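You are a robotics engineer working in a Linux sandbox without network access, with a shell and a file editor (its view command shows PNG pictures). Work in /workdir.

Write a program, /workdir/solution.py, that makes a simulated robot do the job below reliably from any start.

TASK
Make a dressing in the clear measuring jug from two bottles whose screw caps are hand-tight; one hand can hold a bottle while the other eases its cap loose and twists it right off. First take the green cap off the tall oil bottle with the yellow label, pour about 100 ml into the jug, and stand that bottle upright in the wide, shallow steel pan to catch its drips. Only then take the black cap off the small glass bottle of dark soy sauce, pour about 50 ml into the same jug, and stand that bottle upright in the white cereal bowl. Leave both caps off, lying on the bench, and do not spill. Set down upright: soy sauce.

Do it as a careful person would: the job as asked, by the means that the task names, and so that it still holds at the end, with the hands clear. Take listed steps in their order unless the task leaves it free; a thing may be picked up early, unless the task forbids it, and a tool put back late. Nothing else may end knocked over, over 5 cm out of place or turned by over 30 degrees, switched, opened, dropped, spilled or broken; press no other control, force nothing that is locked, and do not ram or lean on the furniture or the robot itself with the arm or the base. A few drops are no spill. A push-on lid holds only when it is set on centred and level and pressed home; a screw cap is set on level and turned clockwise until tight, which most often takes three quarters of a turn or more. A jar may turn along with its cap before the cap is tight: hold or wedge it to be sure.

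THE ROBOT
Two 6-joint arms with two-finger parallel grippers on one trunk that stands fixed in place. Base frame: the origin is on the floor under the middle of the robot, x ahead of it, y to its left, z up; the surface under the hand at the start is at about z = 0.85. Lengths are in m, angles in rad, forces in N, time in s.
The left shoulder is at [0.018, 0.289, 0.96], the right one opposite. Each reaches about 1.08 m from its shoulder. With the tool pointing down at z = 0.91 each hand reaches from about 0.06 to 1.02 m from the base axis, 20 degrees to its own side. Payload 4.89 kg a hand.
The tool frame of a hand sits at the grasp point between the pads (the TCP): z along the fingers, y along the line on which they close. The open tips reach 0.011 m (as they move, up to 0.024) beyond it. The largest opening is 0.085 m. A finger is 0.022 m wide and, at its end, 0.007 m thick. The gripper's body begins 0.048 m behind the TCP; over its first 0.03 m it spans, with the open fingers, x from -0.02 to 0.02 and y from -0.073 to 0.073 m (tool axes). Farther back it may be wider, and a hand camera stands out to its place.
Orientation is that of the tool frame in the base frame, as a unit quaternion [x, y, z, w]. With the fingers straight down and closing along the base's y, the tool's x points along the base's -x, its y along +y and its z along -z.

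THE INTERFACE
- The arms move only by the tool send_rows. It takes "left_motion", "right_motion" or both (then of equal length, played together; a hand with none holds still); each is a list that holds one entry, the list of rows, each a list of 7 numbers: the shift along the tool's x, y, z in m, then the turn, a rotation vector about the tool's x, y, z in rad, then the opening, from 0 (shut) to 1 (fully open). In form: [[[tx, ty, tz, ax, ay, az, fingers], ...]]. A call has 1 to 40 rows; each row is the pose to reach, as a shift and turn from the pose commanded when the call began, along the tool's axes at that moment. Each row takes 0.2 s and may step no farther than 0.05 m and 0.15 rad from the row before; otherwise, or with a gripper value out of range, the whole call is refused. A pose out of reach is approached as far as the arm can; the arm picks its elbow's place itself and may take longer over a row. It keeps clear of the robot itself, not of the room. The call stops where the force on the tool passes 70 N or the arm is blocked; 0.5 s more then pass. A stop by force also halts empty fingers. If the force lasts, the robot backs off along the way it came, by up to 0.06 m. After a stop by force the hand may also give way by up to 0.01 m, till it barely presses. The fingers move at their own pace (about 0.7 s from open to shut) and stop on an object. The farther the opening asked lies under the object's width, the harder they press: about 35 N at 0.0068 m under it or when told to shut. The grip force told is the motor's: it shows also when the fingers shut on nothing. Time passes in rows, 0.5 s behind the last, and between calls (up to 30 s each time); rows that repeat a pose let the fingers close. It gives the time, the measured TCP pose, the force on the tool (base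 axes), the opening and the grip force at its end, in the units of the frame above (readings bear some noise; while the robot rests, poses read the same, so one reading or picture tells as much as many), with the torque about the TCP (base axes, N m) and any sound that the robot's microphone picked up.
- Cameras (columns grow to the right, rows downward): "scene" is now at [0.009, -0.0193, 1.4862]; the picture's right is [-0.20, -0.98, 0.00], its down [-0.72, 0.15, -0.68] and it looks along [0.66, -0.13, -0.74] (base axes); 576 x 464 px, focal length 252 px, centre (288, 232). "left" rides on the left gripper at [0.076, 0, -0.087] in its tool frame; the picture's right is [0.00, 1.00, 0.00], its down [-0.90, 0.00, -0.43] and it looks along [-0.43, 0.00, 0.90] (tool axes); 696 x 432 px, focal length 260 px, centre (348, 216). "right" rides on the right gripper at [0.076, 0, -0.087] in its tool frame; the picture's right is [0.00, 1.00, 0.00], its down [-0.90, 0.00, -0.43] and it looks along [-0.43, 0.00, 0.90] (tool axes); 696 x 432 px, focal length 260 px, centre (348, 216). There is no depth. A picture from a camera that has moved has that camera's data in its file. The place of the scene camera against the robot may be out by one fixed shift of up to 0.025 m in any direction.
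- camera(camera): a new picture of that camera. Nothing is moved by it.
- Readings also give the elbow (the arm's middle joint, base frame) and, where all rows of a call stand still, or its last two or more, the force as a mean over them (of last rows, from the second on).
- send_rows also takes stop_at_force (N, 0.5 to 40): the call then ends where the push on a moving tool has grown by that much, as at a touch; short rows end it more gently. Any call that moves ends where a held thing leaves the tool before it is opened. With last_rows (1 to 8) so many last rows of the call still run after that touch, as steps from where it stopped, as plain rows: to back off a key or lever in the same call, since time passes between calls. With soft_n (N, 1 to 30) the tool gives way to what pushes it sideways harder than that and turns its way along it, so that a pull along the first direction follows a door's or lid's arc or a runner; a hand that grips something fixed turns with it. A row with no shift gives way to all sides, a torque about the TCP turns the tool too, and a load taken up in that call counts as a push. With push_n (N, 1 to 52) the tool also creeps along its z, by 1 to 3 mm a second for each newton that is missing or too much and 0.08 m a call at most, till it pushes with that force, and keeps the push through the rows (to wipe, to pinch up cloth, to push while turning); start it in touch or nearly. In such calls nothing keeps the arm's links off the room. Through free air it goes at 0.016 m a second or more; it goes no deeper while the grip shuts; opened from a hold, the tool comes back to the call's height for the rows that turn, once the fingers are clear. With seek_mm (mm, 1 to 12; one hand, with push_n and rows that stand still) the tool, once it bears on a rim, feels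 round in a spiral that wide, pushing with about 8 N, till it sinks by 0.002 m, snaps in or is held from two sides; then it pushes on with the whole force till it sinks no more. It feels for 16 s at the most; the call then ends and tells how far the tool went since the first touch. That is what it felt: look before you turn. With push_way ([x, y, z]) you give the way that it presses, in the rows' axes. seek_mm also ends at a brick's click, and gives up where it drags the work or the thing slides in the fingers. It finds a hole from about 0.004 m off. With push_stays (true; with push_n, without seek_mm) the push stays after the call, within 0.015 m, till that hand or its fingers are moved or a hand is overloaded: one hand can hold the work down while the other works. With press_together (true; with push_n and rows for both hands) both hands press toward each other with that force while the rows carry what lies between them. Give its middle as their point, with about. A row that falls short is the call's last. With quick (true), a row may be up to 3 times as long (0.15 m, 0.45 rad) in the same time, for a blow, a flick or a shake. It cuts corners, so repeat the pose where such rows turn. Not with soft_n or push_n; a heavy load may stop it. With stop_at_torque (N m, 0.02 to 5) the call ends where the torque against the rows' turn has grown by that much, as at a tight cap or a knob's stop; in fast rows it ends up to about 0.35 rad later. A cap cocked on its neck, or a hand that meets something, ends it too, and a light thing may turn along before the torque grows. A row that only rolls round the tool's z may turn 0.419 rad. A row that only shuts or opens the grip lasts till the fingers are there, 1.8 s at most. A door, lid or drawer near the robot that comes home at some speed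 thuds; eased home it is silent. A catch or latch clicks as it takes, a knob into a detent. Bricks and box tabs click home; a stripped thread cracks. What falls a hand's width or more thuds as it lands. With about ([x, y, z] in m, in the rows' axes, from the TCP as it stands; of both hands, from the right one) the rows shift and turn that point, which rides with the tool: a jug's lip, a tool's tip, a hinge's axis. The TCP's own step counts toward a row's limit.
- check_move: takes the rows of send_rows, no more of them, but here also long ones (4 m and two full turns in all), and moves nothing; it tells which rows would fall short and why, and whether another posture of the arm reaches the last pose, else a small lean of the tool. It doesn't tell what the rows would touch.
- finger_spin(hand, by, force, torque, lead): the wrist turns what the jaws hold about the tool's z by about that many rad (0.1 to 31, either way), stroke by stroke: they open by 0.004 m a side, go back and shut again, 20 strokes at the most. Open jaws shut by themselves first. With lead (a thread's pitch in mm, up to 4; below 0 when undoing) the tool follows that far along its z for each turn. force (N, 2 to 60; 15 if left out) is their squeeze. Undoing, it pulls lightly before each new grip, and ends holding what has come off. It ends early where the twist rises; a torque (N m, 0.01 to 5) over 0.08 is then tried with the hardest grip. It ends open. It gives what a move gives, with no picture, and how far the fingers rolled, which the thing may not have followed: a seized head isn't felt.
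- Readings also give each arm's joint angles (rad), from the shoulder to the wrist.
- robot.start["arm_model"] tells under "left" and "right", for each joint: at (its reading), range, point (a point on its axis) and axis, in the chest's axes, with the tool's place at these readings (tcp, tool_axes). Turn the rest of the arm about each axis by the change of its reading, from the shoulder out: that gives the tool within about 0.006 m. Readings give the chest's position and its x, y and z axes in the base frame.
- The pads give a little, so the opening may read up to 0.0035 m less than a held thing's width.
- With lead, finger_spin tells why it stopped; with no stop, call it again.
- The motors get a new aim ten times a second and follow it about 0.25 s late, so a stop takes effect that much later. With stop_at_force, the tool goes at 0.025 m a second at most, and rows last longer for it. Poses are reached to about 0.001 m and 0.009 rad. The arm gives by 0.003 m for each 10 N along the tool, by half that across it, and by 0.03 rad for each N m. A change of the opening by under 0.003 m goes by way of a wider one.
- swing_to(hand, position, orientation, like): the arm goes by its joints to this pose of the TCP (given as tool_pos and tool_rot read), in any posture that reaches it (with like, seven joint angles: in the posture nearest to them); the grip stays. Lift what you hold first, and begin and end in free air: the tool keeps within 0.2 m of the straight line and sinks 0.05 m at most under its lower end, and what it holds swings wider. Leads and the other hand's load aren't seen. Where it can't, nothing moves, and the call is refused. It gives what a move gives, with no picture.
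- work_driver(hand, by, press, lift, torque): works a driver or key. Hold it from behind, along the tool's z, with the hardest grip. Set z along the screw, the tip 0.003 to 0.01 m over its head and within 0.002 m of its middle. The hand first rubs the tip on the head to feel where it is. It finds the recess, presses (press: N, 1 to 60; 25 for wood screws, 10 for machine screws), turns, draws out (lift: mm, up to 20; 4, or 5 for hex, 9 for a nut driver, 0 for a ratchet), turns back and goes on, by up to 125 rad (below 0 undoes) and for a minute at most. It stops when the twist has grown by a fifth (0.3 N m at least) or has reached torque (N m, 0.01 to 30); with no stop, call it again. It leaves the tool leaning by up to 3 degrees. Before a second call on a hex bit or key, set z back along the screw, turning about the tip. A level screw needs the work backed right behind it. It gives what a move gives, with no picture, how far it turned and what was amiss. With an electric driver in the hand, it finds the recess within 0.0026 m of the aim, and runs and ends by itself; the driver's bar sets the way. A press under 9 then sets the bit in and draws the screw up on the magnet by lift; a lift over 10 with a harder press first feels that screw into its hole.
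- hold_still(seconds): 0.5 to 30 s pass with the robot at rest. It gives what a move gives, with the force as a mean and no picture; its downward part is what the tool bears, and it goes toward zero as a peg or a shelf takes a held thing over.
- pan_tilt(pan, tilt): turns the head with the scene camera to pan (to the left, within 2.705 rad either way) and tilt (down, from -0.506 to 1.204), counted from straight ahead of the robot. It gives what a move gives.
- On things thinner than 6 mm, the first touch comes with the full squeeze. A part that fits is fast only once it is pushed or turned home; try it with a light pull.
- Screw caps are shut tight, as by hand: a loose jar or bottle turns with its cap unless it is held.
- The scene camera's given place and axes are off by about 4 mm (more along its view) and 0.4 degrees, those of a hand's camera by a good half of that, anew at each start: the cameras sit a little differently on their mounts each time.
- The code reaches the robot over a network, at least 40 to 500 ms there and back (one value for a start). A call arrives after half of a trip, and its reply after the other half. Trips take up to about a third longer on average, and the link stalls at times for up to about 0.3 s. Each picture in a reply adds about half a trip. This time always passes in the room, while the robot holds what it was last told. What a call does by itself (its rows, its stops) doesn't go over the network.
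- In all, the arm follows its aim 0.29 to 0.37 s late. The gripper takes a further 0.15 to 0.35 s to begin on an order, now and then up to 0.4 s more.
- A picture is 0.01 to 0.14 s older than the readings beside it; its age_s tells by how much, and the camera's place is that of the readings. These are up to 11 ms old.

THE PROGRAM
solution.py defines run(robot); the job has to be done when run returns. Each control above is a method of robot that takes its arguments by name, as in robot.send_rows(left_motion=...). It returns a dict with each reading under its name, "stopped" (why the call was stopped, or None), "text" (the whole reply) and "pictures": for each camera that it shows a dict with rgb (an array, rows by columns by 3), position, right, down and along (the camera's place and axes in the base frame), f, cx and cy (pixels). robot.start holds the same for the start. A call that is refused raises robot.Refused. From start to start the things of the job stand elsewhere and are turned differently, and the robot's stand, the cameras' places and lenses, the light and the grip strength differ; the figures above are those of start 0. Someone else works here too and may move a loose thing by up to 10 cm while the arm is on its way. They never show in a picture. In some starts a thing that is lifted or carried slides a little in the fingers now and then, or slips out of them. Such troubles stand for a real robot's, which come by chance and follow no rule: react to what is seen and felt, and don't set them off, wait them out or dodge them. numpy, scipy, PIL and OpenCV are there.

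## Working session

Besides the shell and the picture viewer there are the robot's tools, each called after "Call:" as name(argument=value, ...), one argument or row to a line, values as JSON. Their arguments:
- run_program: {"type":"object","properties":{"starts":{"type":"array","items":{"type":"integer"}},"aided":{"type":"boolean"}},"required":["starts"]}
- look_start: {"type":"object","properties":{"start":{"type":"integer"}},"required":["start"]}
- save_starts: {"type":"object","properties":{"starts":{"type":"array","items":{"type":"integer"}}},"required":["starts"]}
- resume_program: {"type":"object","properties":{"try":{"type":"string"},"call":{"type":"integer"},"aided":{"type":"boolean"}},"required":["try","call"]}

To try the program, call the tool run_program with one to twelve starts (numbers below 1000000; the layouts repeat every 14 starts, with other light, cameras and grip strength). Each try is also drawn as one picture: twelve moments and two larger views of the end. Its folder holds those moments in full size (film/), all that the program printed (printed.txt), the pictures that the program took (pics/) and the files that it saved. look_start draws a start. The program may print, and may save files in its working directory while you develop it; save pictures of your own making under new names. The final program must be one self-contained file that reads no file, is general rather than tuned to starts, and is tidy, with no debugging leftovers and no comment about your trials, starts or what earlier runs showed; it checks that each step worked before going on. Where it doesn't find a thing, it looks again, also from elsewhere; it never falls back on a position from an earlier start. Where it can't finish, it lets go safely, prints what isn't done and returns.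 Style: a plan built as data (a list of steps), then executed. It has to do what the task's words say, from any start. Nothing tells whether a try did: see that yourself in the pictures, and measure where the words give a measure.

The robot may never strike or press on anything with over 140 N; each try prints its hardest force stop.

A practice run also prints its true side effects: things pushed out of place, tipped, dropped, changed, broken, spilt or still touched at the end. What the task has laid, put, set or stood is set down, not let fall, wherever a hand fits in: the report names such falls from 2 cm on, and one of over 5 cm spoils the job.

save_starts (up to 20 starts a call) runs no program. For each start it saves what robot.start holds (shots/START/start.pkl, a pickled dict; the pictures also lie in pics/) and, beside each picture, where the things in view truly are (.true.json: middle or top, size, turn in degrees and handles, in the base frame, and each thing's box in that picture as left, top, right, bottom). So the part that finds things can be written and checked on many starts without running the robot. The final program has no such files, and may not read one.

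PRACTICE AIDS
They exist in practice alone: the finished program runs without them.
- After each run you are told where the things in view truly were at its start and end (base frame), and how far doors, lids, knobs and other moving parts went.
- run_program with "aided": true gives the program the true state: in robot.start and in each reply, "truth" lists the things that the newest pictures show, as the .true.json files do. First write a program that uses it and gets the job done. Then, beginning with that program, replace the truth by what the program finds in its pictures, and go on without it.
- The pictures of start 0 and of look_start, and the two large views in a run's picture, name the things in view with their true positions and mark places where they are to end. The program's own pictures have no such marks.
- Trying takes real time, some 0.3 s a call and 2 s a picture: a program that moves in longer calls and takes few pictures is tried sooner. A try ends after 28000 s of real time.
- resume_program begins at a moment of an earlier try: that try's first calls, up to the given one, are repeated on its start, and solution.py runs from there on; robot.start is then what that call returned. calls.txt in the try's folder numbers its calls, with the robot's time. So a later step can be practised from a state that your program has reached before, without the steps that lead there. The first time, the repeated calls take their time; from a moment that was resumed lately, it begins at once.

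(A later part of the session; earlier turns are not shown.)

Call:
run_program(
  starts=[14,15,16,17,18,19,20,21,22,23,24,25],
  aided=true,
)

```text
start 14: the program ran to its end; ended at 209 s after 100 calls; force stops 0; side effects: none; picture: runs/012_start14/film.png
truly, at the start (base frame, m): sunflower oil bottle middle [0.569, -0.087, 0.986], turned 86.0 degrees; measuring jug middle [0.47, -0.26, 0.922], turned -83.0 degrees; shallow pan top [0.78, 0.045, 0.854], turned -88.0 degrees; soy sauce bottle middle [0.553, 0.14, 0.941], turned 24.0 degrees; bowl top [0.642, -0.261, 0.858], turned 179.0 degrees; lid middle [0.569, -0.087, 1.117], turned 86.0 degrees; lid middle [0.553, 0.14, 1.027], turned 24.0 degrees; used noodle cup middle [0.57, 0.31, 0.902], turned -90.0 degrees; cereal bowl middle [0.642, -0.261, 0.884], turned 179.0 degrees
truly, at the end (base frame, m): sunflower oil bottle middle [0.562, -0.076, 0.986], turned 52.0 degrees; measuring jug middle [0.47, -0.26, 0.922], turned -83.0 degrees; shallow pan top [0.78, 0.045, 0.854], turned -88.0 degrees; soy sauce bottle middle [0.553, 0.14, 0.941], turned 24.0 degrees; bowl top [0.642, -0.261, 0.858], turned 179.0 degrees; spray bottle trigger middle [0.87, 0.436, 1.075], turned to -0.0 degrees (shut 0.0, open 20.0); lid middle [0.553, 0.14, 1.027], turned 24.0 degrees; used noodle cup middle [0.57, 0.31, 0.902], turned -90.0 degrees; lid middle [0.288, -0.356, 0.868], turned 20.0 degrees; kitchen scale middle [0.66, 0.48, 0.859], turned -90.0 degrees
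truly, parts that move: microwave power dial turns from 0 (shut) to 180 (open) degrees: 180 at the start, 180 to 180 on the way, 180 at the end; rice cooker heat dial turns from 210 (shut) to 0 (open) degrees: 210 at the start, 210 to 210 on the way, 210 at the end; spray bottle trigger turns from 0 (shut) to 20 (open) degrees: -0 at the start, -0 to -0 on the way, -0 at the end
lay the green cap on the bench: the oil cap has slipped out of the right hand
lay the green cap on the bench: the right hand has no clear way
lay the green cap on the bench: the right hand has no clear way
lay the green cap on the bench: the right hand has no clear way
not done: lay the green cap on the bench; pour 100 ml of oil into the jug; stand the oil bottle in the pan; take the black cap off the soy sauce bottle; lay the black cap on the bench; pour 50 ml of soy sauce into the jug; stand the soy sauce bottle in the bowl; take the hands away

start 15: the program ran to its end; ended at 785 s after 354 calls; force stops 0; side effects: none; picture: runs/012_start15/film.png
truly, at the start (base frame, m): sunflower oil bottle middle [0.591, 0.115, 0.986], turned -110.0 degrees; measuring jug middle [0.505, -0.318, 0.922], turned -74.0 degrees; shallow pan top [0.944, 0.115, 0.854], turned 44.0 degrees; soy sauce bottle middle [0.449, 0.171, 0.941], turned -108.0 degrees; bowl top [0.686, -0.267, 0.858], turned 91.0 degrees; lid middle [0.449, 0.171, 1.027], turned -108.0 degrees; lid middle [0.591, 0.115, 1.117], turned -110.0 degrees; used noodle cup middle [0.62, 0.31, 0.902], turned -90.0 degrees
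truly, at the end (base frame, m): sunflower oil bottle middle [0.949, 0.11, 0.99], turned -95.0 degrees; measuring jug middle [0.505, -0.318, 0.922], turned -74.0 degrees; shallow pan top [0.944, 0.115, 0.854], turned 44.0 degrees; soy sauce bottle middle [0.687, -0.271, 0.949], turned 174.0 degrees; bowl top [0.686, -0.267, 0.858], turned 91.0 degrees; spray bottle trigger middle [0.92, 0.436, 1.075], turned to -0.0 degrees (shut 0.0, open 20.0); used noodle cup middle [0.62, 0.31, 0.902], turned -90.0 degrees
truly, parts that move: rice cooker heat dial turns from 210 (shut) to 0 (open) degrees: 210 at the start, 210 to 210 on the way, 210 at the end; spray bottle trigger turns from 0 (shut) to 20 (open) degrees: -0 at the start, -0 to -0 on the way, -0 at the end; kitchen scale tare button slides from 0 (shut) to 2 (open) mm: -0 at the start, -0 to -0 on the way, -0 at the end; left stock cupboard door turns from 0 (shut) to 108 (open) degrees: 0 at the start, 0 to 0 on the way, 0 at the end; kettle lid turns from 0 (shut) to 82 (open) degrees: -0 at the start, -0 to -0 on the way, -0 at the end; kettle switch turns from 0 (shut) to 14 (open) degrees: 0 at the start, 0 to 0 on the way, 0 at the end
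poured about 98 ml from the oil bottle
poured about 50 ml from the soy sauce bottle
stand the soy sauce bottle in the bowl: the left hand has no clear way
the dressing is made

start 16: the program ran to its end; ended at 562 s after 252 calls; force stops 0; side effects: none; picture: runs/012_start16/film.png
truly, at the start (base frame, m): sunflower oil bottle middle [0.536, 0.1, 0.986], turned 109.0 degrees; measuring jug middle [0.535, -0.36, 0.922], turned -7.0 degrees; shallow pan top [0.781, 0.073, 0.854], turned -30.0 degrees; soy sauce bottle middle [0.36, 0.231, 0.941], turned 147.0 degrees; bowl top [0.635, -0.152, 0.858], turned 90.0 degrees; lid middle [0.36, 0.231, 1.027], turned 147.0 degrees; lid middle [0.536, 0.1, 1.117], turned 109.0 degrees; cereal bowl middle [0.635, -0.152, 0.884], turned 90.0 degrees; rice cooker heat dial middle [0.773, -0.27, 0.902], turned to 210.0 degrees (shut 210.0, open 0.0); rice cooker lid middle [0.903, -0.27, 1.065], turned -90.0 degrees; mug middle [0.68, -0.52, 0.897], turned -120.0 degrees
truly, at the end (base frame, m): sunflower oil bottle middle [0.78, 0.074, 0.99], turned 77.0 degrees; measuring jug middle [0.535, -0.36, 0.922], turned -7.0 degrees; soy sauce bottle middle [0.463, 0.192, 0.941], turned 147.0 degrees; bowl top [0.635, -0.152, 0.858], turned 90.0 degrees; spray bottle trigger middle [0.87, 0.437, 1.075], turned to -0.0 degrees (shut 0.0, open 20.0); lid middle [0.463, 0.192, 1.027], turned 147.0 degrees; used noodle cup middle [0.57, 0.31, 0.902], turned -90.0 degrees; kitchen scale middle [0.66, 0.48, 0.859], turned -90.0 degrees
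truly, parts that move: rice cooker heat dial turns from 210 (shut) to 0 (open) degrees: 210 at the start, 210 to 210 on the way, 210 at the end; microwave power dial turns from 0 (shut) to 180 (open) degrees: 180 at the start, 180 to 180 on the way, 180 at the end; spray bottle trigger turns from 0 (shut) to 20 (open) degrees: -0 at the start, -0 to -0 on the way, -0 at the end; kitchen scale tare button slides from 0 (shut) to 2 (open) mm: -0 at the start, -0 to -0 on the way, -0 at the end; kettle lid turns from 0 (shut) to 82 (open) degrees: -0 at the start, -0 to -0 on the way, -0 at the end; kettle switch turns from 0 (shut) to 14 (open) degrees: 0 at the start, 0 to 0 on the way, 0 at the end; dial turns from 0 (shut) to 355 (open) degrees: 0 at the start, 0 to 0 on the way, 0 at the end
poured about 99 ml from the oil bottle
take the black cap off the soy sauce bottle: the right hand missed the soy
take the black cap off the soy sauce bottle: the right hand missed the soy
take the black cap off the soy sauce bottle: the right hand missed the soy
take the black cap off the soy sauce bottle: the right hand missed the soy
not done: take the black cap off the soy sauce bottle; lay the black cap on the bench; pour 50 ml of soy sauce into the jug; stand the soy sauce bottle in the bowl; take the hands away

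start 17: the program ran to its end; ended at 978 s after 389 calls; force stops 0; side effects: none; picture: runs/012_start17/film.png
truly, at the start (base frame, m): sunflower oil bottle middle [0.509, 0.105, 0.986], turned -125.0 degrees; measuring jug middle [0.453, -0.314, 0.922], turned -98.0 degrees; shallow pan top [0.722, 0.079, 0.854], turned 8.0 degrees; soy sauce bottle middle [0.276, 0.145, 0.941], turned -167.0 degrees; bowl top [0.664, -0.245, 0.858], turned -172.0 degrees; lid middle [0.509, 0.105, 1.117], turned -125.0 degrees; lid middle [0.276, 0.145, 1.027], turned -167.0 degrees
truly, at the end (base frame, m): sunflower oil bottle middle [0.713, 0.076, 0.99], turned -119.0 degrees; measuring jug middle [0.453, -0.314, 0.922], turned -98.0 degrees; soy sauce bottle middle [0.663, -0.247, 0.949], turned 156.0 degrees; bowl top [0.664, -0.245, 0.858], turned -172.0 degrees; spray bottle trigger middle [0.87, 0.436, 1.075], turned to -0.0 degrees (shut 0.0, open 20.0); used noodle cup middle [0.57, 0.31, 0.902], turned -90.0 degrees; kitchen scale middle [0.66, 0.48, 0.859], turned -90.0 degrees
truly, parts that move: microwave power dial turns from 0 (shut) to 180 (open) degrees: 180 at the start, 180 to 180 on the way, 180 at the end; rice cooker heat dial turns from 210 (shut) to 0 (open) degrees: 210 at the start, 210 to 210 on the way, 210 at the end; spray bottle trigger turns from 0 (shut) to 20 (open) degrees: -0 at the start, -0 to -0 on the way, -0 at the end; kitchen scale tare button slides from 0 (shut) to 2 (open) mm: -0 at the start, -0 to -0 on the way, -0 at the end; left stock cupboard door turns from 0 (shut) to 108 (open) degrees: 0 at the start, 0 to 0 on the way, 0 at the end; kettle lid turns from 0 (shut) to 82 (open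) degrees: -0 at the start, -0 to -0 on the way, -0 at the end; kettle switch turns from 0 (shut) to 14 (open) degrees: 0 at the start, 0 to 0 on the way, 0 at the end
poured about 96 ml from the oil bottle
poured about 49 ml from the soy sauce bottle
the dressing is made

start 18: the program ran to its end; ended at 839 s after 359 calls; force stops 0; side effects: none; picture: runs/012_start18/film.png
truly, at the start (base frame, m): sunflower oil bottle middle [0.614, 0.089, 0.986], turned -93.0 degrees; measuring jug middle [0.538, -0.275, 0.922], turned -96.0 degrees; shallow pan top [0.881, 0.24, 0.854], turned 148.0 degrees; soy sauce bottle middle [0.484, 0.339, 0.941], turned 12.0 degrees; bowl top [0.719, -0.277, 0.858], turned -76.0 degrees; lid middle [0.484, 0.339, 1.027], turned 12.0 degrees; lid middle [0.614, 0.089, 1.117], turned -93.0 degrees; used noodle cup middle [0.62, 0.36, 0.902], turned -90.0 degrees
truly, at the end (base frame, m): sunflower oil bottle middle [0.879, 0.239, 0.99], turned -81.0 degrees; measuring jug middle [0.538, -0.275, 0.922], turned -96.0 degrees; shallow pan top [0.881, 0.24, 0.854], turned 148.0 degrees; soy sauce bottle middle [0.719, -0.272, 0.949], turned -77.0 degrees; bowl top [0.719, -0.277, 0.858], turned -76.0 degrees; spray bottle trigger middle [0.92, 0.486, 1.075], turned to -0.0 degrees (shut 0.0, open 20.0); used noodle cup middle [0.62, 0.36, 0.902], turned -90.0 degrees
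truly, parts that move: spray bottle trigger turns from 0 (shut) to 20 (open) degrees: -0 at the start, -0 to -0 on the way, -0 at the end; kitchen scale tare button slides from 0 (shut) to 2 (open) mm: -0 at the start, -0 to -0 on the way, -0 at the end; rice cooker heat dial turns from 210 (shut) to 0 (open) degrees: 210 at the start, 210 to 210 on the way, 210 at the end; dial turns from 0 (shut) to 355 (open) degrees: 0 at the start, 0 to 0 on the way, 0 at the end; kettle lid turns from 0 (shut) to 82 (open) degrees: -0 at the start, -0 to -0 on the way, -0 at the end; kettle switch turns from 0 (shut) to 14 (open) degrees: 0 at the start, 0 to 0 on the way, 0 at the end
poured about 96 ml from the oil bottle
poured about 49 ml from the soy sauce bottle
the dressing is made

start 19: the program ran to its end; ended at 883 s after 373 calls; force stops 0; side effects: none; picture: runs/012_start19/film.png
truly, at the start (base frame, m): sunflower oil bottle middle [0.48, 0.107, 0.986], turned 80.0 degrees; measuring jug middle [0.446, -0.166, 0.922], turned 177.0 degrees; shallow pan top [0.72, 0.188, 0.854], turned -45.0 degrees; soy sauce bottle middle [0.381, 0.286, 0.941], turned -85.0 degrees; bowl top [0.661, -0.177, 0.858], turned 46.0 degrees; lid middle [0.48, 0.107, 1.117], turned 80.0 degrees; lid middle [0.381, 0.286, 1.027], turned -85.0 degrees; used noodle cup middle [0.57, 0.41, 0.902], turned -90.0 degrees; kitchen scale tare button middle [0.574, 0.525, 0.869], slid to -0.0 (shut 0.0, open 0.002)
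truly, at the end (base frame, m): sunflower oil bottle middle [0.722, 0.185, 0.99], turned 106.0 degrees; measuring jug middle [0.446, -0.166, 0.922], turned 177.0 degrees; shallow pan top [0.72, 0.188, 0.854], turned -45.0 degrees; soy sauce bottle middle [0.668, -0.176, 0.949], turned -162.0 degrees; bowl top [0.661, -0.177, 0.858], turned 46.0 degrees; spray bottle trigger middle [0.87, 0.536, 1.075], turned to -0.0 degrees (shut 0.0, open 20.0); used noodle cup middle [0.57, 0.41, 0.902], turned -90.0 degrees; lid middle [0.466, -0.377, 0.859], turned 89.0 degrees
truly, parts that move: kitchen scale tare button slides from 0 (shut) to 2 (open) mm: -0 at the start, -0 to -0 on the way, -0 at the end; kettle lid turns from 0 (shut) to 82 (open) degrees: -0 at the start, -0 to -0 on the way, -0 at the end; rice cooker heat dial turns from 210 (shut) to 0 (open) degrees: 210 at the start, 210 to 210 on the way, 210 at the end; spray bottle trigger turns from 0 (shut) to 20 (open) degrees: -0 at the start, -0 to -0 on the way, -0 at the end; kettle switch turns from 0 (shut) to 14 (open) degrees: 0 at the start, 0 to 0 on the way, 0 at the end
poured about 98 ml from the oil bottle
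poured about 47 ml from the soy sauce bottle
the dressing is made

start 20: the program ran to its end; ended at 962 s after 361 calls; force stops 0; side effects: none; picture: runs/012_start20/film.png
truly, at the start (base frame, m): sunflower oil bottle middle [0.523, 0.018, 0.986], turned -119.0 degrees; measuring jug middle [0.511, -0.147, 0.922], turned -89.0 degrees; shallow pan top [0.92, 0.227, 0.854], turned 174.0 degrees; soy sauce bottle middle [0.489, 0.301, 0.941], turned -35.0 degrees; bowl top [0.683, -0.055, 0.858], turned -86.0 degrees; lid middle [0.523, 0.018, 1.117], turned -119.0 degrees; lid middle [0.489, 0.301, 1.027], turned -35.0 degrees; used noodle cup middle [0.57, 0.41, 0.902], turned -90.0 degrees
truly, at the end (base frame, m): sunflower oil bottle middle [0.915, 0.227, 0.99], turned -83.0 degrees; measuring jug middle [0.511, -0.147, 0.922], turned -89.0 degrees; soy sauce bottle middle [0.673, -0.086, 0.949], turned -133.0 degrees; bowl top [0.67, -0.088, 0.858], turned -88.0 degrees; rice cooker lid middle [0.903, -0.17, 1.065], turned -90.0 degrees; cereal bowl middle [0.67, -0.088, 0.884], turned -88.0 degrees; rice cooker heat dial middle [0.773, -0.17, 0.902], turned to 210.0 degrees (shut 210.0, open 0.0); rice cooker middle [0.903, -0.17, 0.945], turned -90.0 degrees; lid middle [0.616, 0.201, 0.859], turned -36.0 degrees; spray bottle trigger middle [0.87, 0.537, 1.075], turned to -0.0 degrees (shut 0.0, open 20.0); used noodle cup middle [0.57, 0.41, 0.902], turned -90.0 degrees; rice cooker plug middle [1.084, -0.22, 1.08], turned -90.0 degrees; shallow steel pan middle [0.92, 0.227, 0.874], turned 174.0 degrees; mug middle [0.68, -0.42, 0.897], turned -120.0 degrees
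truly, parts that move: spray bottle trigger turns from 0 (shut) to 20 (open) degrees: -0 at the start, -0 to -0 on the way, -0 at the end; kettle lid turns from 0 (shut) to 82 (open) degrees: -0 at the start, -0 to -0 on the way, -0 at the end; rice cooker heat dial turns from 210 (shut) to 0 (open) degrees: 210 at the start, 210 to 210 on the way, 210 at the end; right stock cupboard door turns from 0 (shut) to 108 (open) degrees: 0 at the start, 0 to 0 on the way, 0 at the end; left stock cupboard door turns from 0 (shut) to 108 (open) degrees: 0 at the start, 0 to 0 on the way, 0 at the end; kitchen scale tare button slides from 0 (shut) to 2 (open) mm: -0 at the start, -0 to -0 on the way, -0 at the end
poured about 102 ml from the oil bottle
poured about 50 ml from the soy sauce bottle
take the hands away: the right hand has no clear way
take the hands away: the right hand has no clear way
take the hands away: the right hand has no clear way
take the hands away: the right hand has no clear way
not done: take the hands away

start 21: the program ran to its end; ended at 546 s after 242 calls; force stops 0; side effects: soy sauce tipped; soy sauce was dropped, not set down; picture: runs/012_start21/film.png
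truly, at the start (base frame, m): sunflower oil bottle middle [0.513, 0.04, 0.986], turned 69.0 degrees; measuring jug middle [0.495, -0.193, 0.922], turned -176.0 degrees; shallow pan top [0.798, 0.135, 0.854], turned -41.0 degrees; soy sauce bottle middle [0.346, 0.149, 0.941], turned -128.0 degrees; bowl top [0.716, -0.263, 0.858], turned 135.0 degrees; lid middle [0.513, 0.04, 1.117], turned 69.0 degrees; lid middle [0.346, 0.149, 1.027], turned -128.0 degrees
truly, at the end (base frame, m): sunflower oil bottle middle [0.803, 0.132, 0.99], turned 85.0 degrees; measuring jug middle [0.495, -0.193, 0.922], turned -176.0 degrees; shallow pan top [0.798, 0.135, 0.854], turned -41.0 degrees; soy sauce bottle middle [0.482, 0.152, 0.873], turned -117.0 degrees; bowl top [0.716, -0.263, 0.858], turned 135.0 degrees; spray bottle trigger middle [0.92, 0.486, 1.075], turned to -0.0 degrees (shut 0.0, open 20.0); used noodle cup middle [0.62, 0.36, 0.902], turned -90.0 degrees; kitchen scale tare button middle [0.624, 0.475, 0.869], slid to -0.0 (shut 0.0, open 0.002)
truly, parts that move: spray bottle trigger turns from 0 (shut) to 20 (open) degrees: -0 at the start, -0 to -0 on the way, -0 at the end; kitchen scale tare button slides from 0 (shut) to 2 (open) mm: -0 at the start, -0 to -0 on the way, -0 at the end; rice cooker heat dial turns from 210 (shut) to 0 (open) degrees: 210 at the start, 210 to 210 on the way, 210 at the end; left stock cupboard door turns from 0 (shut) to 108 (open) degrees: 0 at the start, 0 to 0 on the way, 0 at the end
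poured about 98 ml from the oil bottle
take the black cap off the soy sauce bottle: the soy sauce bottle is not where it was
take the black cap off the soy sauce bottle: the soy sauce bottle is not where it was
take the black cap off the soy sauce bottle: the soy sauce bottle is not where it was
take the black cap off the soy sauce bottle: the soy sauce bottle is not where it was
not done: take the black cap off the soy sauce bottle; lay the black cap on the bench; pour 50 ml of soy sauce into the jug; stand the soy sauce bottle in the bowl; take the hands away

start 22: the program ran to its end; ended at 954 s after 422 calls; force stops 0; side effects: none; picture: runs/012_start22/film.png
truly, at the start (base frame, m): sunflower oil bottle middle [0.637, 0.172, 0.986], turned 86.0 degrees; measuring jug middle [0.52, -0.19, 0.922], turned -129.0 degrees; shallow pan top [0.935, 0.315, 0.854], turned 19.0 degrees; soy sauce bottle middle [0.398, 0.216, 0.941], turned -143.0 degrees; bowl top [0.72, -0.12, 0.858], turned -90.0 degrees; lid middle [0.398, 0.216, 1.027], turned -143.0 degrees; lid middle [0.637, 0.172, 1.117], turned 86.0 degrees
truly, at the end (base frame, m): sunflower oil bottle middle [0.93, 0.31, 0.99], turned 132.0 degrees; measuring jug middle [0.52, -0.19, 0.922], turned -129.0 degrees; soy sauce bottle middle [0.718, -0.121, 0.949], turned 147.0 degrees; bowl top [0.72, -0.12, 0.858], turned -90.0 degrees; used noodle cup middle [0.62, 0.41, 0.902], turned -90.0 degrees; spray bottle trigger middle [0.92, 0.536, 1.075], turned to -0.0 degrees (shut 0.0, open 20.0); lid middle [0.49, -0.375, 0.859], turned 90.0 degrees
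truly, parts that move: kettle lid turns from 0 (shut) to 82 (open) degrees: -0 at the start, -0 to -0 on the way, -0 at the end; spray bottle trigger turns from 0 (shut) to 20 (open) degrees: -0 at the start, -0 to -0 on the way, -0 at the end; kitchen scale tare button slides from 0 (shut) to 2 (open) mm: -0 at the start, -0 to -0 on the way, -0 at the end; rice cooker heat dial turns from 210 (shut) to 0 (open) degrees: 210 at the start, 210 to 210 on the way, 210 at the end; right stock cupboard door turns from 0 (shut) to 108 (open) degrees: 0 at the start, 0 to 0 on the way, 0 at the end; kettle switch turns from 0 (shut) to 14 (open) degrees: 0 at the start, 0 to 0 on the way, 0 at the end; dial turns from 0 (shut) to 355 (open) degrees: 0 at the start, 0 to 0 on the way, 0 at the end
poured about 97 ml from the oil bottle
poured about 50 ml from the soy sauce bottle
the dressing is made

start 23: the program ran to its end; ended at 871 s after 404 calls; force stops 0; side effects: none; picture: runs/012_start23/film.png
truly, at the start (base frame, m): sunflower oil bottle middle [0.594, 0.118, 0.986], turned 21.0 degrees; measuring jug middle [0.529, -0.337, 0.922], turned 70.0 degrees; shallow pan top [0.793, 0.15, 0.854], turned 18.0 degrees; soy sauce bottle middle [0.388, 0.232, 0.941], turned 180.0 degrees; bowl top [0.725, -0.253, 0.858], turned -175.0 degrees; lid middle [0.388, 0.232, 1.027], turned 180.0 degrees; lid middle [0.594, 0.118, 1.117], turned 21.0 degrees
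truly, at the end (base frame, m): sunflower oil bottle middle [0.788, 0.151, 0.99], turned -12.0 degrees; measuring jug middle [0.529, -0.337, 0.922], turned 70.0 degrees; soy sauce bottle middle [0.724, -0.253, 0.949], turned 117.0 degrees; bowl top [0.725, -0.253, 0.858], turned -175.0 degrees; spray bottle trigger middle [0.92, 0.437, 1.075], turned to -0.0 degrees (shut 0.0, open 20.0); used noodle cup middle [0.62, 0.31, 0.902], turned -90.0 degrees
truly, parts that move: rice cooker heat dial turns from 210 (shut) to 0 (open) degrees: 210 at the start, 210 to 210 on the way, 210 at the end; spray bottle trigger turns from 0 (shut) to 20 (open) degrees: -0 at the start, -0 to -0 on the way, -0 at the end; kitchen scale tare button slides from 0 (shut) to 2 (open) mm: -0 at the start, -0 to -0 on the way, -0 at the end; kettle lid turns from 0 (shut) to 82 (open) degrees: -0 at the start, -0 to -0 on the way, -0 at the end; kettle switch turns from 0 (shut) to 14 (open) degrees: 0 at the start, 0 to 0 on the way, 0 at the end
poured about 102 ml from the oil bottle
poured about 50 ml from the soy sauce bottle
the dressing is made

start 24: the program ran to its end; ended at 954 s after 414 calls; force stops 0; side effects: none; picture: runs/012_start24/film.png
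truly, at the start (base frame, m): sunflower oil bottle middle [0.522, 0.121, 0.986], turned -107.0 degrees; measuring jug middle [0.472, -0.153, 0.922], turned 50.0 degrees; shallow pan top [0.757, 0.155, 0.854], turned 97.0 degrees; soy sauce bottle middle [0.384, 0.248, 0.941], turned -59.0 degrees; bowl top [0.67, -0.17, 0.858], turned -90.0 degrees; lid middle [0.384, 0.248, 1.027], turned -59.0 degrees; lid middle [0.522, 0.121, 1.117], turned -107.0 degrees
truly, at the end (base frame, m): sunflower oil bottle middle [0.753, 0.157, 0.99], turned -82.0 degrees; measuring jug middle [0.472, -0.153, 0.922], turned 50.0 degrees; shallow pan top [0.757, 0.155, 0.854], turned 97.0 degrees; soy sauce bottle middle [0.673, -0.167, 0.949], turned -99.0 degrees; bowl top [0.67, -0.17, 0.858], turned -90.0 degrees; spray bottle trigger middle [0.87, 0.486, 1.075], turned to -0.0 degrees (shut 0.0, open 20.0); used noodle cup middle [0.57, 0.36, 0.902], turned -90.0 degrees; lid middle [0.568, -0.325, 0.859], turned -93.0 degrees
truly, parts that move: kettle lid turns from 0 (shut) to 82 (open) degrees: -0 at the start, -0 to -0 on the way, -0 at the end; rice cooker heat dial turns from 210 (shut) to 0 (open) degrees: 210 at the start, 210 to 210 on the way, 210 at the end; spray bottle trigger turns from 0 (shut) to 20 (open) degrees: -0 at the start, -0 to -0 on the way, -0 at the end; kitchen scale tare button slides from 0 (shut) to 2 (open) mm: -0 at the start, -0 to -0 on the way, -0 at the end; kettle switch turns from 0 (shut) to 14 (open) degrees: 0 at the start, 0 to 0 on the way, 0 at the end
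poured about 110 ml from the oil bottle
poured about 48 ml from the soy sauce bottle
the dressing is made

start 25: the program ran to its end; ended at 1039 s after 418 calls; force stops 0; side effects: none; picture: runs/012_start25/film.png
truly, at the start (base frame, m): sunflower oil bottle middle [0.512, -0.03, 0.986], turned 28.0 degrees; measuring jug middle [0.477, -0.295, 0.922], turned -81.0 degrees; shallow pan top [0.818, 0.121, 0.854], turned -16.0 degrees; soy sauce bottle middle [0.48, 0.232, 0.941], turned -56.0 degrees; bowl top [0.662, -0.198, 0.858], turned 96.0 degrees; lid middle [0.512, -0.03, 1.117], turned 28.0 degrees; lid middle [0.48, 0.232, 1.027], turned -56.0 degrees
truly, at the end (base frame, m): sunflower oil bottle middle [0.81, 0.119, 0.99], turned 65.0 degrees; measuring jug middle [0.477, -0.295, 0.922], turned -81.0 degrees; soy sauce bottle middle [0.672, -0.202, 0.949], turned -125.0 degrees; bowl top [0.662, -0.198, 0.858], turned 96.0 degrees; spray bottle trigger middle [0.87, 0.436, 1.075], turned to -0.0 degrees (shut 0.0, open 20.0); used noodle cup middle [0.57, 0.31, 0.902], turned -90.0 degrees; kitchen scale middle [0.66, 0.48, 0.859], turned -90.0 degrees
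truly, parts that move: microwave power dial turns from 0 (shut) to 180 (open) degrees: 180 at the start, 180 to 180 on the way, 180 at the end; rice cooker heat dial turns from 210 (shut) to 0 (open) degrees: 210 at the start, 210 to 210 on the way, 210 at the end; spray bottle trigger turns from 0 (shut) to 20 (open) degrees: -0 at the start, -0 to -0 on the way, -0 at the end; left stock cupboard door turns from 0 (shut) to 108 (open) degrees: 0 at the start, 0 to 0 on the way, 0 at the end; kettle lid turns from 0 (shut) to 82 (open) degrees: -0 at the start, -0 to -0 on the way, -0 at the end; kettle switch turns from 0 (shut) to 14 (open) degrees: 0 at the start, 0 to 0 on the way, 0 at the end; kitchen scale tare button slides from 0 (shut) to 2 (open) mm: -0 at the start, -0 to -0 on the way, -0 at the end
poured about 99 ml from the oil bottle
poured about 47 ml from the soy sauce bottle
the dressing is made
```

```bash
cd /workdir; for s in 14; do echo == $s; tail -45 runs/012_start$s/log.txt | cut -c1-220; done; for s in 16 21; do echo == $s; awk '/STEP take the black/{f=1} f' runs/012_start$s/log.txt | head -60 | cut -c1-220; done
```

```text
== 14
  92.8 #47    locate oil 1 [ 0.569 -0.072] 0.55 err [2.4 0.4] 0.3s
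  92.8 #47    flats 68 err -3
  92.8 #47    route right [ 0.567 -0.073  1.175] 1 top 1.17 room 0.029 0.0s
 102.4 #52    fingers right 0 0.0365 38.7 [-0.3, -0.4, 0.1]
 102.4 #53    inhand right oil [ -1.  -0. 144.] tilt 0 model 0 gap 0.0365 z 1.130
 102.4 #53    route left [ 0.488 -0.041  0.974] 2 top 1.10 room 0.020 0.1s
 117.7 #60    fingers left 0 0.0758 38.5 [-2.0, 2.9, -0.1]
 117.7 #61    inhand left oil [18. -0. -1.] tilt 0 model 0 gap 0.0758 z 0.969
 117.7 #61    inhand right oil [ -0.  -1. 143.] tilt 0 model 0 gap 0.0365 z 1.130
 142.3 #62    stop finger_spin right [0.5672, -0.0729, 1.1388] [-0.1, -0.5, 0.2] 0.0365 it has come off its thread and is still held -6.632
 142.3 #63    inhand left oil [17. -0. -1.] tilt 0 model 0 gap 0.0758 z 0.969
 142.3 #63    inhand right oilcap [ 1.  0. 13.] tilt 0 model 0 gap 0.0365 z 1.139
 145.0 #66    locate open oil 1 [ 0.543 -0.092] 0.16 err [-24.3 -18.8] 0.2s
 145.0 #66 STEP lay the green cap on the bench
 145.0 #66   > put_aside
 145.0 #66    route right [ 0.415 -0.45   0.907] 4 top 1.14 room 0.007 0.1s
 159.4 #68    stop send_rows right [0.279, -0.3028, 1.0321] [0.2, -0.3, 0.1] 0.0 stopped in row 16 (right hand): the held thing left the tool 
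 159.4 #68    text: heard: thud
 159.4 #69 PRINT lay the green cap on the bench: the oil cap has slipped out of the right hand
 159.4 #69   > recover
 163.8 #71    fingers right 0.07 0.0699 0.1 [-0.1, 0.5, -0.2]
 166.0 #73 STEP lay the green cap on the bench
 166.0 #73    route right [ 0.327 -0.275  1.124] 1 top 1.12 room 0.111 0.0s
 169.0 #76    locate oil cap 1 [ 0.287 -0.354] 0.55 err [-1.4  2.3] 0.2s
 169.0 #76 PRINT lay the green cap on the bench: the right hand has no clear way
 169.0 #76   > recover
 172.2 #77 STEP lay the green cap on the bench
 172.2 #77    route right [ 0.334 -0.326  1.124] 1 top 1.12 room 0.137 0.0s
 174.0 #80    locate oil cap 1 [ 0.286 -0.353] 0.42 err [-1.9  2.8] 0.2s
 174.0 #80 PRINT lay the green cap on the bench: the right hand has no clear way
 174.0 #80   > recover
 177.2 #81 STEP lay the green cap on the bench
 177.2 #81    route right [ 0.334 -0.326  1.124] 1 top 1.12 room 0.147 0.0s
 178.8 #84    locate oil cap 1 [ 0.287 -0.356] 0.40 err [-1.4  0.3] 0.2s
 178.8 #84 PRINT lay the green cap on the bench: the right hand has no clear way
 178.8 #84   > recover
 182.0 #85   > give_up
 182.0 #85    route right [ 0.42 -0.4   1.28] 1 top 1.28 room 0.157 0.0s
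 187.1 #89   > put_aside
 187.1 #89    route left [ 0.561 -0.075  1.004] 1 top 1.00 room 0.054 0.0s
 197.6 #94    stop send_rows left [0.5608, -0.0754, 0.9692] [0.4, -0.5, -4.7] 0.0758 stopped in row 17 (left hand): TOUCH 
 199.5 #96    fingers left 0.085 0.0852 0.2 [-0.3, 0.2, -0.4]
 202.1 #98    route left [0.58 0.44 1.3 ] 2 top 1.30 room 0.044 0.1s
 208.1 #100 PRINT not done: lay the green cap on the bench; pour 100 ml of oil into the jug; stand the oil bottle in the pan; take the black cap off the soy sauce bottle; lay the black cap on the bench; pour 50 ml of soy
 208.1 #100 END
== 16
 420.9 #180 STEP take the black cap off the soy sauce bottle
 420.9 #180    route left [0.58 0.44 1.3 ] 1 top 1.30 room 0.173 0.0s
 423.7 #182    route right [0.417 0.233 1.143] 1 top 1.14 room 0.057 0.0s
 427.6 #185    locate soy 1 [0.364 0.231] 0.89 err [3.5 0. ] 0.7s
 427.6 #185    route left [0.427 0.17  0.953] 2 top 1.10 room 0.031 0.1s
 427.6 #185    spot [0.51 0.17] 0 1.6s
 427.6 #185   > shift
 427.6 #185    route right [0.364 0.231 1.085] 1 top 1.08 room 0.033 0.0s
 439.8 #190    fingers right 0 0.0271 39.0 [0.2, -0.3, 0.0]
 439.8 #191    inhand right soy [ 3.  2. 98.] tilt 1 model 0 gap 0.0271 z 1.040
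 441.8 #193    route right [0.51  0.17  1.055] 1 top 1.05 room 0.088 0.0s
 448.4 #196    stop send_rows right [0.5101, 0.1697, 1.0403] [-0.2, -1.2, -2.0] 0.0271 stopped in row 10 (right hand): TOUCH 
 451.3 #198    fingers right 0.07 0.0705 0.1 [0.7, 0.2, 0.1]
 453.4 #200    route right [0.557 0.14  1.143] 1 top 1.14 room 0.040 0.0s
 458.0 #203    locate soy 1 [0.552 0.251] 0.44 err [89.4 59.4] 0.7s
 458.0 #203    route left [0.458 0.156 0.953] 2 top 1.10 room 0.042 0.1s
 458.0 #203    spot [0.54 0.17] 10 1.3s
 458.0 #203   > shift
 458.0 #203    route right [0.544 0.24  1.083] 1 top 1.08 room 0.033 0.0s
 470.7 #208    fingers right 0 0.0 30.4 [0.1, -0.1, 1.1]
 472.7 #209    fingers right 0.07 0.07 0.0 [-0.5, 0.2, 0.5]
 474.8 #211 PRINT take the black cap off the soy sauce bottle: the right hand missed the soy
 474.8 #211   > recover
 477.0 #212 STEP take the black cap off the soy sauce bottle
 477.0 #212    route left [0.58 0.44 1.3 ] 1 top 1.30 room 0.117 0.0s
 478.6 #214    route right [0.58  0.204 1.143] 1 top 1.14 room 0.039 0.0s
 483.8 #217    locate soy 1 [0.564 0.29 ] 0.60 err [101.4  98.4] 1.0s
 483.8 #217    route left [0.488 0.156 0.953] 2 top 1.03 room 0.037 0.1s
 483.8 #217    spot [0.57 0.17] 10 1.5s
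 483.8 #217   > shift
 483.8 #217    route right [0.556 0.279 1.083] 1 top 1.08 room 0.033 0.0s
 497.3 #222    fingers right 0 0.0 30.1 [0.7, -0.1, 0.7]
 499.2 #223    fingers right 0.07 0.0706 0.0 [-0.1, 0.3, -0.2]
 501.4 #225 PRINT take the black cap off the soy sauce bottle: the right hand missed the soy
 501.4 #225   > recover
 503.5 #226 STEP take the black cap off the soy sauce bottle
 503.5 #226    route right [0.564 0.235 1.143] 1 top 1.14 room 0.039 0.0s
 509.3 #229    locate soy 1 [0.571 0.298] 0.66 err [108.4 106.4] 0.6s
 509.3 #229    route left [0.492 0.142 0.953] 2 top 1.09 room 0.020 0.1s
 509.3 #229    spot [0.57 0.17] 20 1.0s
 509.3 #229   > shift
 509.3 #229    route right [0.563 0.287 1.083] 1 top 1.08 room 0.033 0.0s
 523.0 #234    fingers right 0 0.0002 27.2 [0.4, 0.3, 0.0]
 525.0 #235    fingers right 0.07 0.0709 0.0 [0.0, 0.9, 0.7]
 527.1 #237 PRINT take the black cap off the soy sauce bottle: the right hand missed the soy
 527.1 #237   > recover
 529.2 #238 STEP take the black cap off the soy sauce bottle
 529.2 #238    route right [0.571 0.243 1.143] 1 top 1.14 room 0.039 0.0s
 535.0 #241    locate soy 1 [0.575 0.302] 0.67 err [111.9 110.4] 0.6s
 535.0 #241    route left [0.492 0.142 0.953] 2 top 1.09 room 0.020 0.1s
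 535.0 #241    spot [0.57 0.17] 20 1.0s
 535.0 #241   > shift
 535.0 #241    route right [0.567 0.291 1.083] 1 top 1.08 room 0.033 0.0s
 549.4 #246    fingers right 0 0.0 31.7 [1.6, 0.4, -0.2]
 551.7 #247    fingers right 0.07 0.0701 0.1 [-0.4, 0.4, -0.4]
 553.9 #249 PRINT take the black cap off the soy sauce bottle: the right hand missed the soy
 553.9 #249   > recover
 556.0 #250   > give_up
 556.0 #250    route right [ 0.42 -0.4   1.28] 1 top 1.28 room 0.045 0.0s
 561.6 #252 PRINT not done: take the black cap off the soy sauce bottle; lay the black cap on the bench; pour 50 ml of soy sauce into the jug; stand the soy sauce bottle in the bowl; take the hands away
== 21
 431.2 #186 STEP take the black cap off the soy sauce bottle
 431.2 #186    route left [0.58 0.44 1.3 ] 1 top 1.30 room 0.173 0.0s
 434.2 #188    route right [0.395 0.174 1.143] 1 top 1.14 room 0.080 0.0s
 438.1 #191    locate soy 1 [0.348 0.151] 0.86 err [2.  1.5] 0.8s
 438.1 #191    route left [0.427 0.14  0.953] 2 top 1.14 room 0.042 0.2s
 438.1 #191    spot [0.51 0.14] 0 1.4s
 438.1 #191   > shift
 438.1 #191    route right [0.348 0.151 1.085] 1 top 1.08 room 0.033 0.0s
 449.6 #196    fingers right 0 0.0276 42.8 [0.1, 0.0, -0.2]
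 449.6 #197    inhand right soy [ 3. -1. 98.] tilt 0 model 0 gap 0.0276 z 1.040
 451.9 #199    route right [0.51  0.14  1.055] 1 top 1.05 room 0.155 0.0s
 459.1 #202    stop send_rows right [0.5097, 0.1407, 1.0402] [0.0, -0.2, -2.1] 0.0276 stopped in row 11 (right hand): TOUCH 
 461.3 #204    text: heard: thud
 461.3 #204    fingers right 0.07 0.0709 0.1 [-0.2, -0.3, -0.4]
 463.5 #206    route right [0.567 0.139 1.143] 1 top 1.14 room 0.042 0.0s
 467.5 #209    locate soy 1 [0.505 0.143] 0.43 err [22.7 -8.8] 1.0s
 467.5 #209    route left [0.422 0.143 0.953] 2 top 1.10 room 0.034 0.1s
 467.5 #209    spot [0.505 0.143] 0 1.5s
 467.5 #209    route right [0.505 0.143 1.1  ] 1 top 1.10 room 0.047 0.0s
 476.7 #212    locate soy 1 [0.532 0.12 ] 0.34 err [ 50.2 -31.8] 0.7s
 476.7 #212 PRINT take the black cap off the soy sauce bottle: the soy sauce bottle is not where it was
 476.7 #212   > recover
 480.4 #213 STEP take the black cap off the soy sauce bottle
 480.4 #213    route left [0.58 0.44 1.3 ] 1 top 1.30 room 0.168 0.0s
 482.0 #215    route right [0.56  0.143 1.143] 1 top 1.14 room 0.049 0.0s
 488.1 #218    locate soy 1 [0.502 0.145] 0.43 err [20.2 -6.8] 0.9s
 488.1 #218    route left [0.419 0.145 0.953] 2 top 1.10 room 0.031 0.1s
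 488.1 #218    spot [0.502 0.145] 0 1.1s
 488.1 #218    route right [0.502 0.145 1.1  ] 1 top 1.10 room 0.047 0.0s
 496.9 #221    locate soy 1 [0.53  0.122] 0.33 err [ 47.7 -30.3] 0.5s
 496.9 #221 PRINT take the black cap off the soy sauce bottle: the soy sauce bottle is not where it was
 496.9 #221   > recover
 500.3 #222 STEP take the black cap off the soy sauce bottle
 500.3 #222    route left [0.58 0.44 1.3 ] 1 top 1.30 room 0.166 0.0s
 501.8 #224    route right [0.557 0.145 1.143] 1 top 1.14 room 0.048 0.0s
 508.0 #227    locate soy 1 [0.501 0.145] 0.45 err [19.2 -6.8] 0.6s
 508.0 #227    route left [0.418 0.145 0.953] 2 top 1.10 room 0.031 0.1s
 508.0 #227    spot [0.501 0.145] 0 1.1s
 508.0 #227    route right [0.501 0.145 1.1  ] 1 top 1.10 room 0.047 0.0s
 516.4 #230    locate soy 1 [0.529 0.123] 0.33 err [ 46.7 -28.8] 0.6s
 516.4 #230 PRINT take the black cap off the soy sauce bottle: the soy sauce bottle is not where it was
 516.4 #230   > recover
 519.9 #231 STEP take the black cap off the soy sauce bottle
 519.9 #231    route left [0.58 0.44 1.3 ] 1 top 1.30 room 0.163 0.0s
 521.5 #233    route right [0.556 0.145 1.143] 1 top 1.14 room 0.048 0.0s
 527.8 #236    locate soy 1 [0.501 0.146] 0.45 err [18.7 -6.3] 0.8s
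 527.8 #236    route left [0.418 0.146 0.953] 2 top 1.10 room 0.033 0.1s
 527.8 #236    spot [0.501 0.146] 0 1.2s
 527.8 #236    route right [0.501 0.146 1.1  ] 1 top 1.10 room 0.047 0.0s
 536.5 #239    locate soy 1 [0.528 0.122] 0.32 err [ 46.2 -29.8] 0.6s
 536.5 #239 PRINT take the black cap off the soy sauce bottle: the soy sauce bottle is not where it was
 536.5 #239   > recover
 540.0 #240   > give_up
 540.0 #240    route right [ 0.42 -0.4   1.28] 1 top 1.28 room 0.049 0.0s
 545.2 #242 PRINT not done: take the black cap off the soy sauce bottle; lay the black cap on the bench; pour 50 ml of soy sauce into the jug; stand the soy sauce bottle in the bowl; take the hands away
 545.2 #242 END
```

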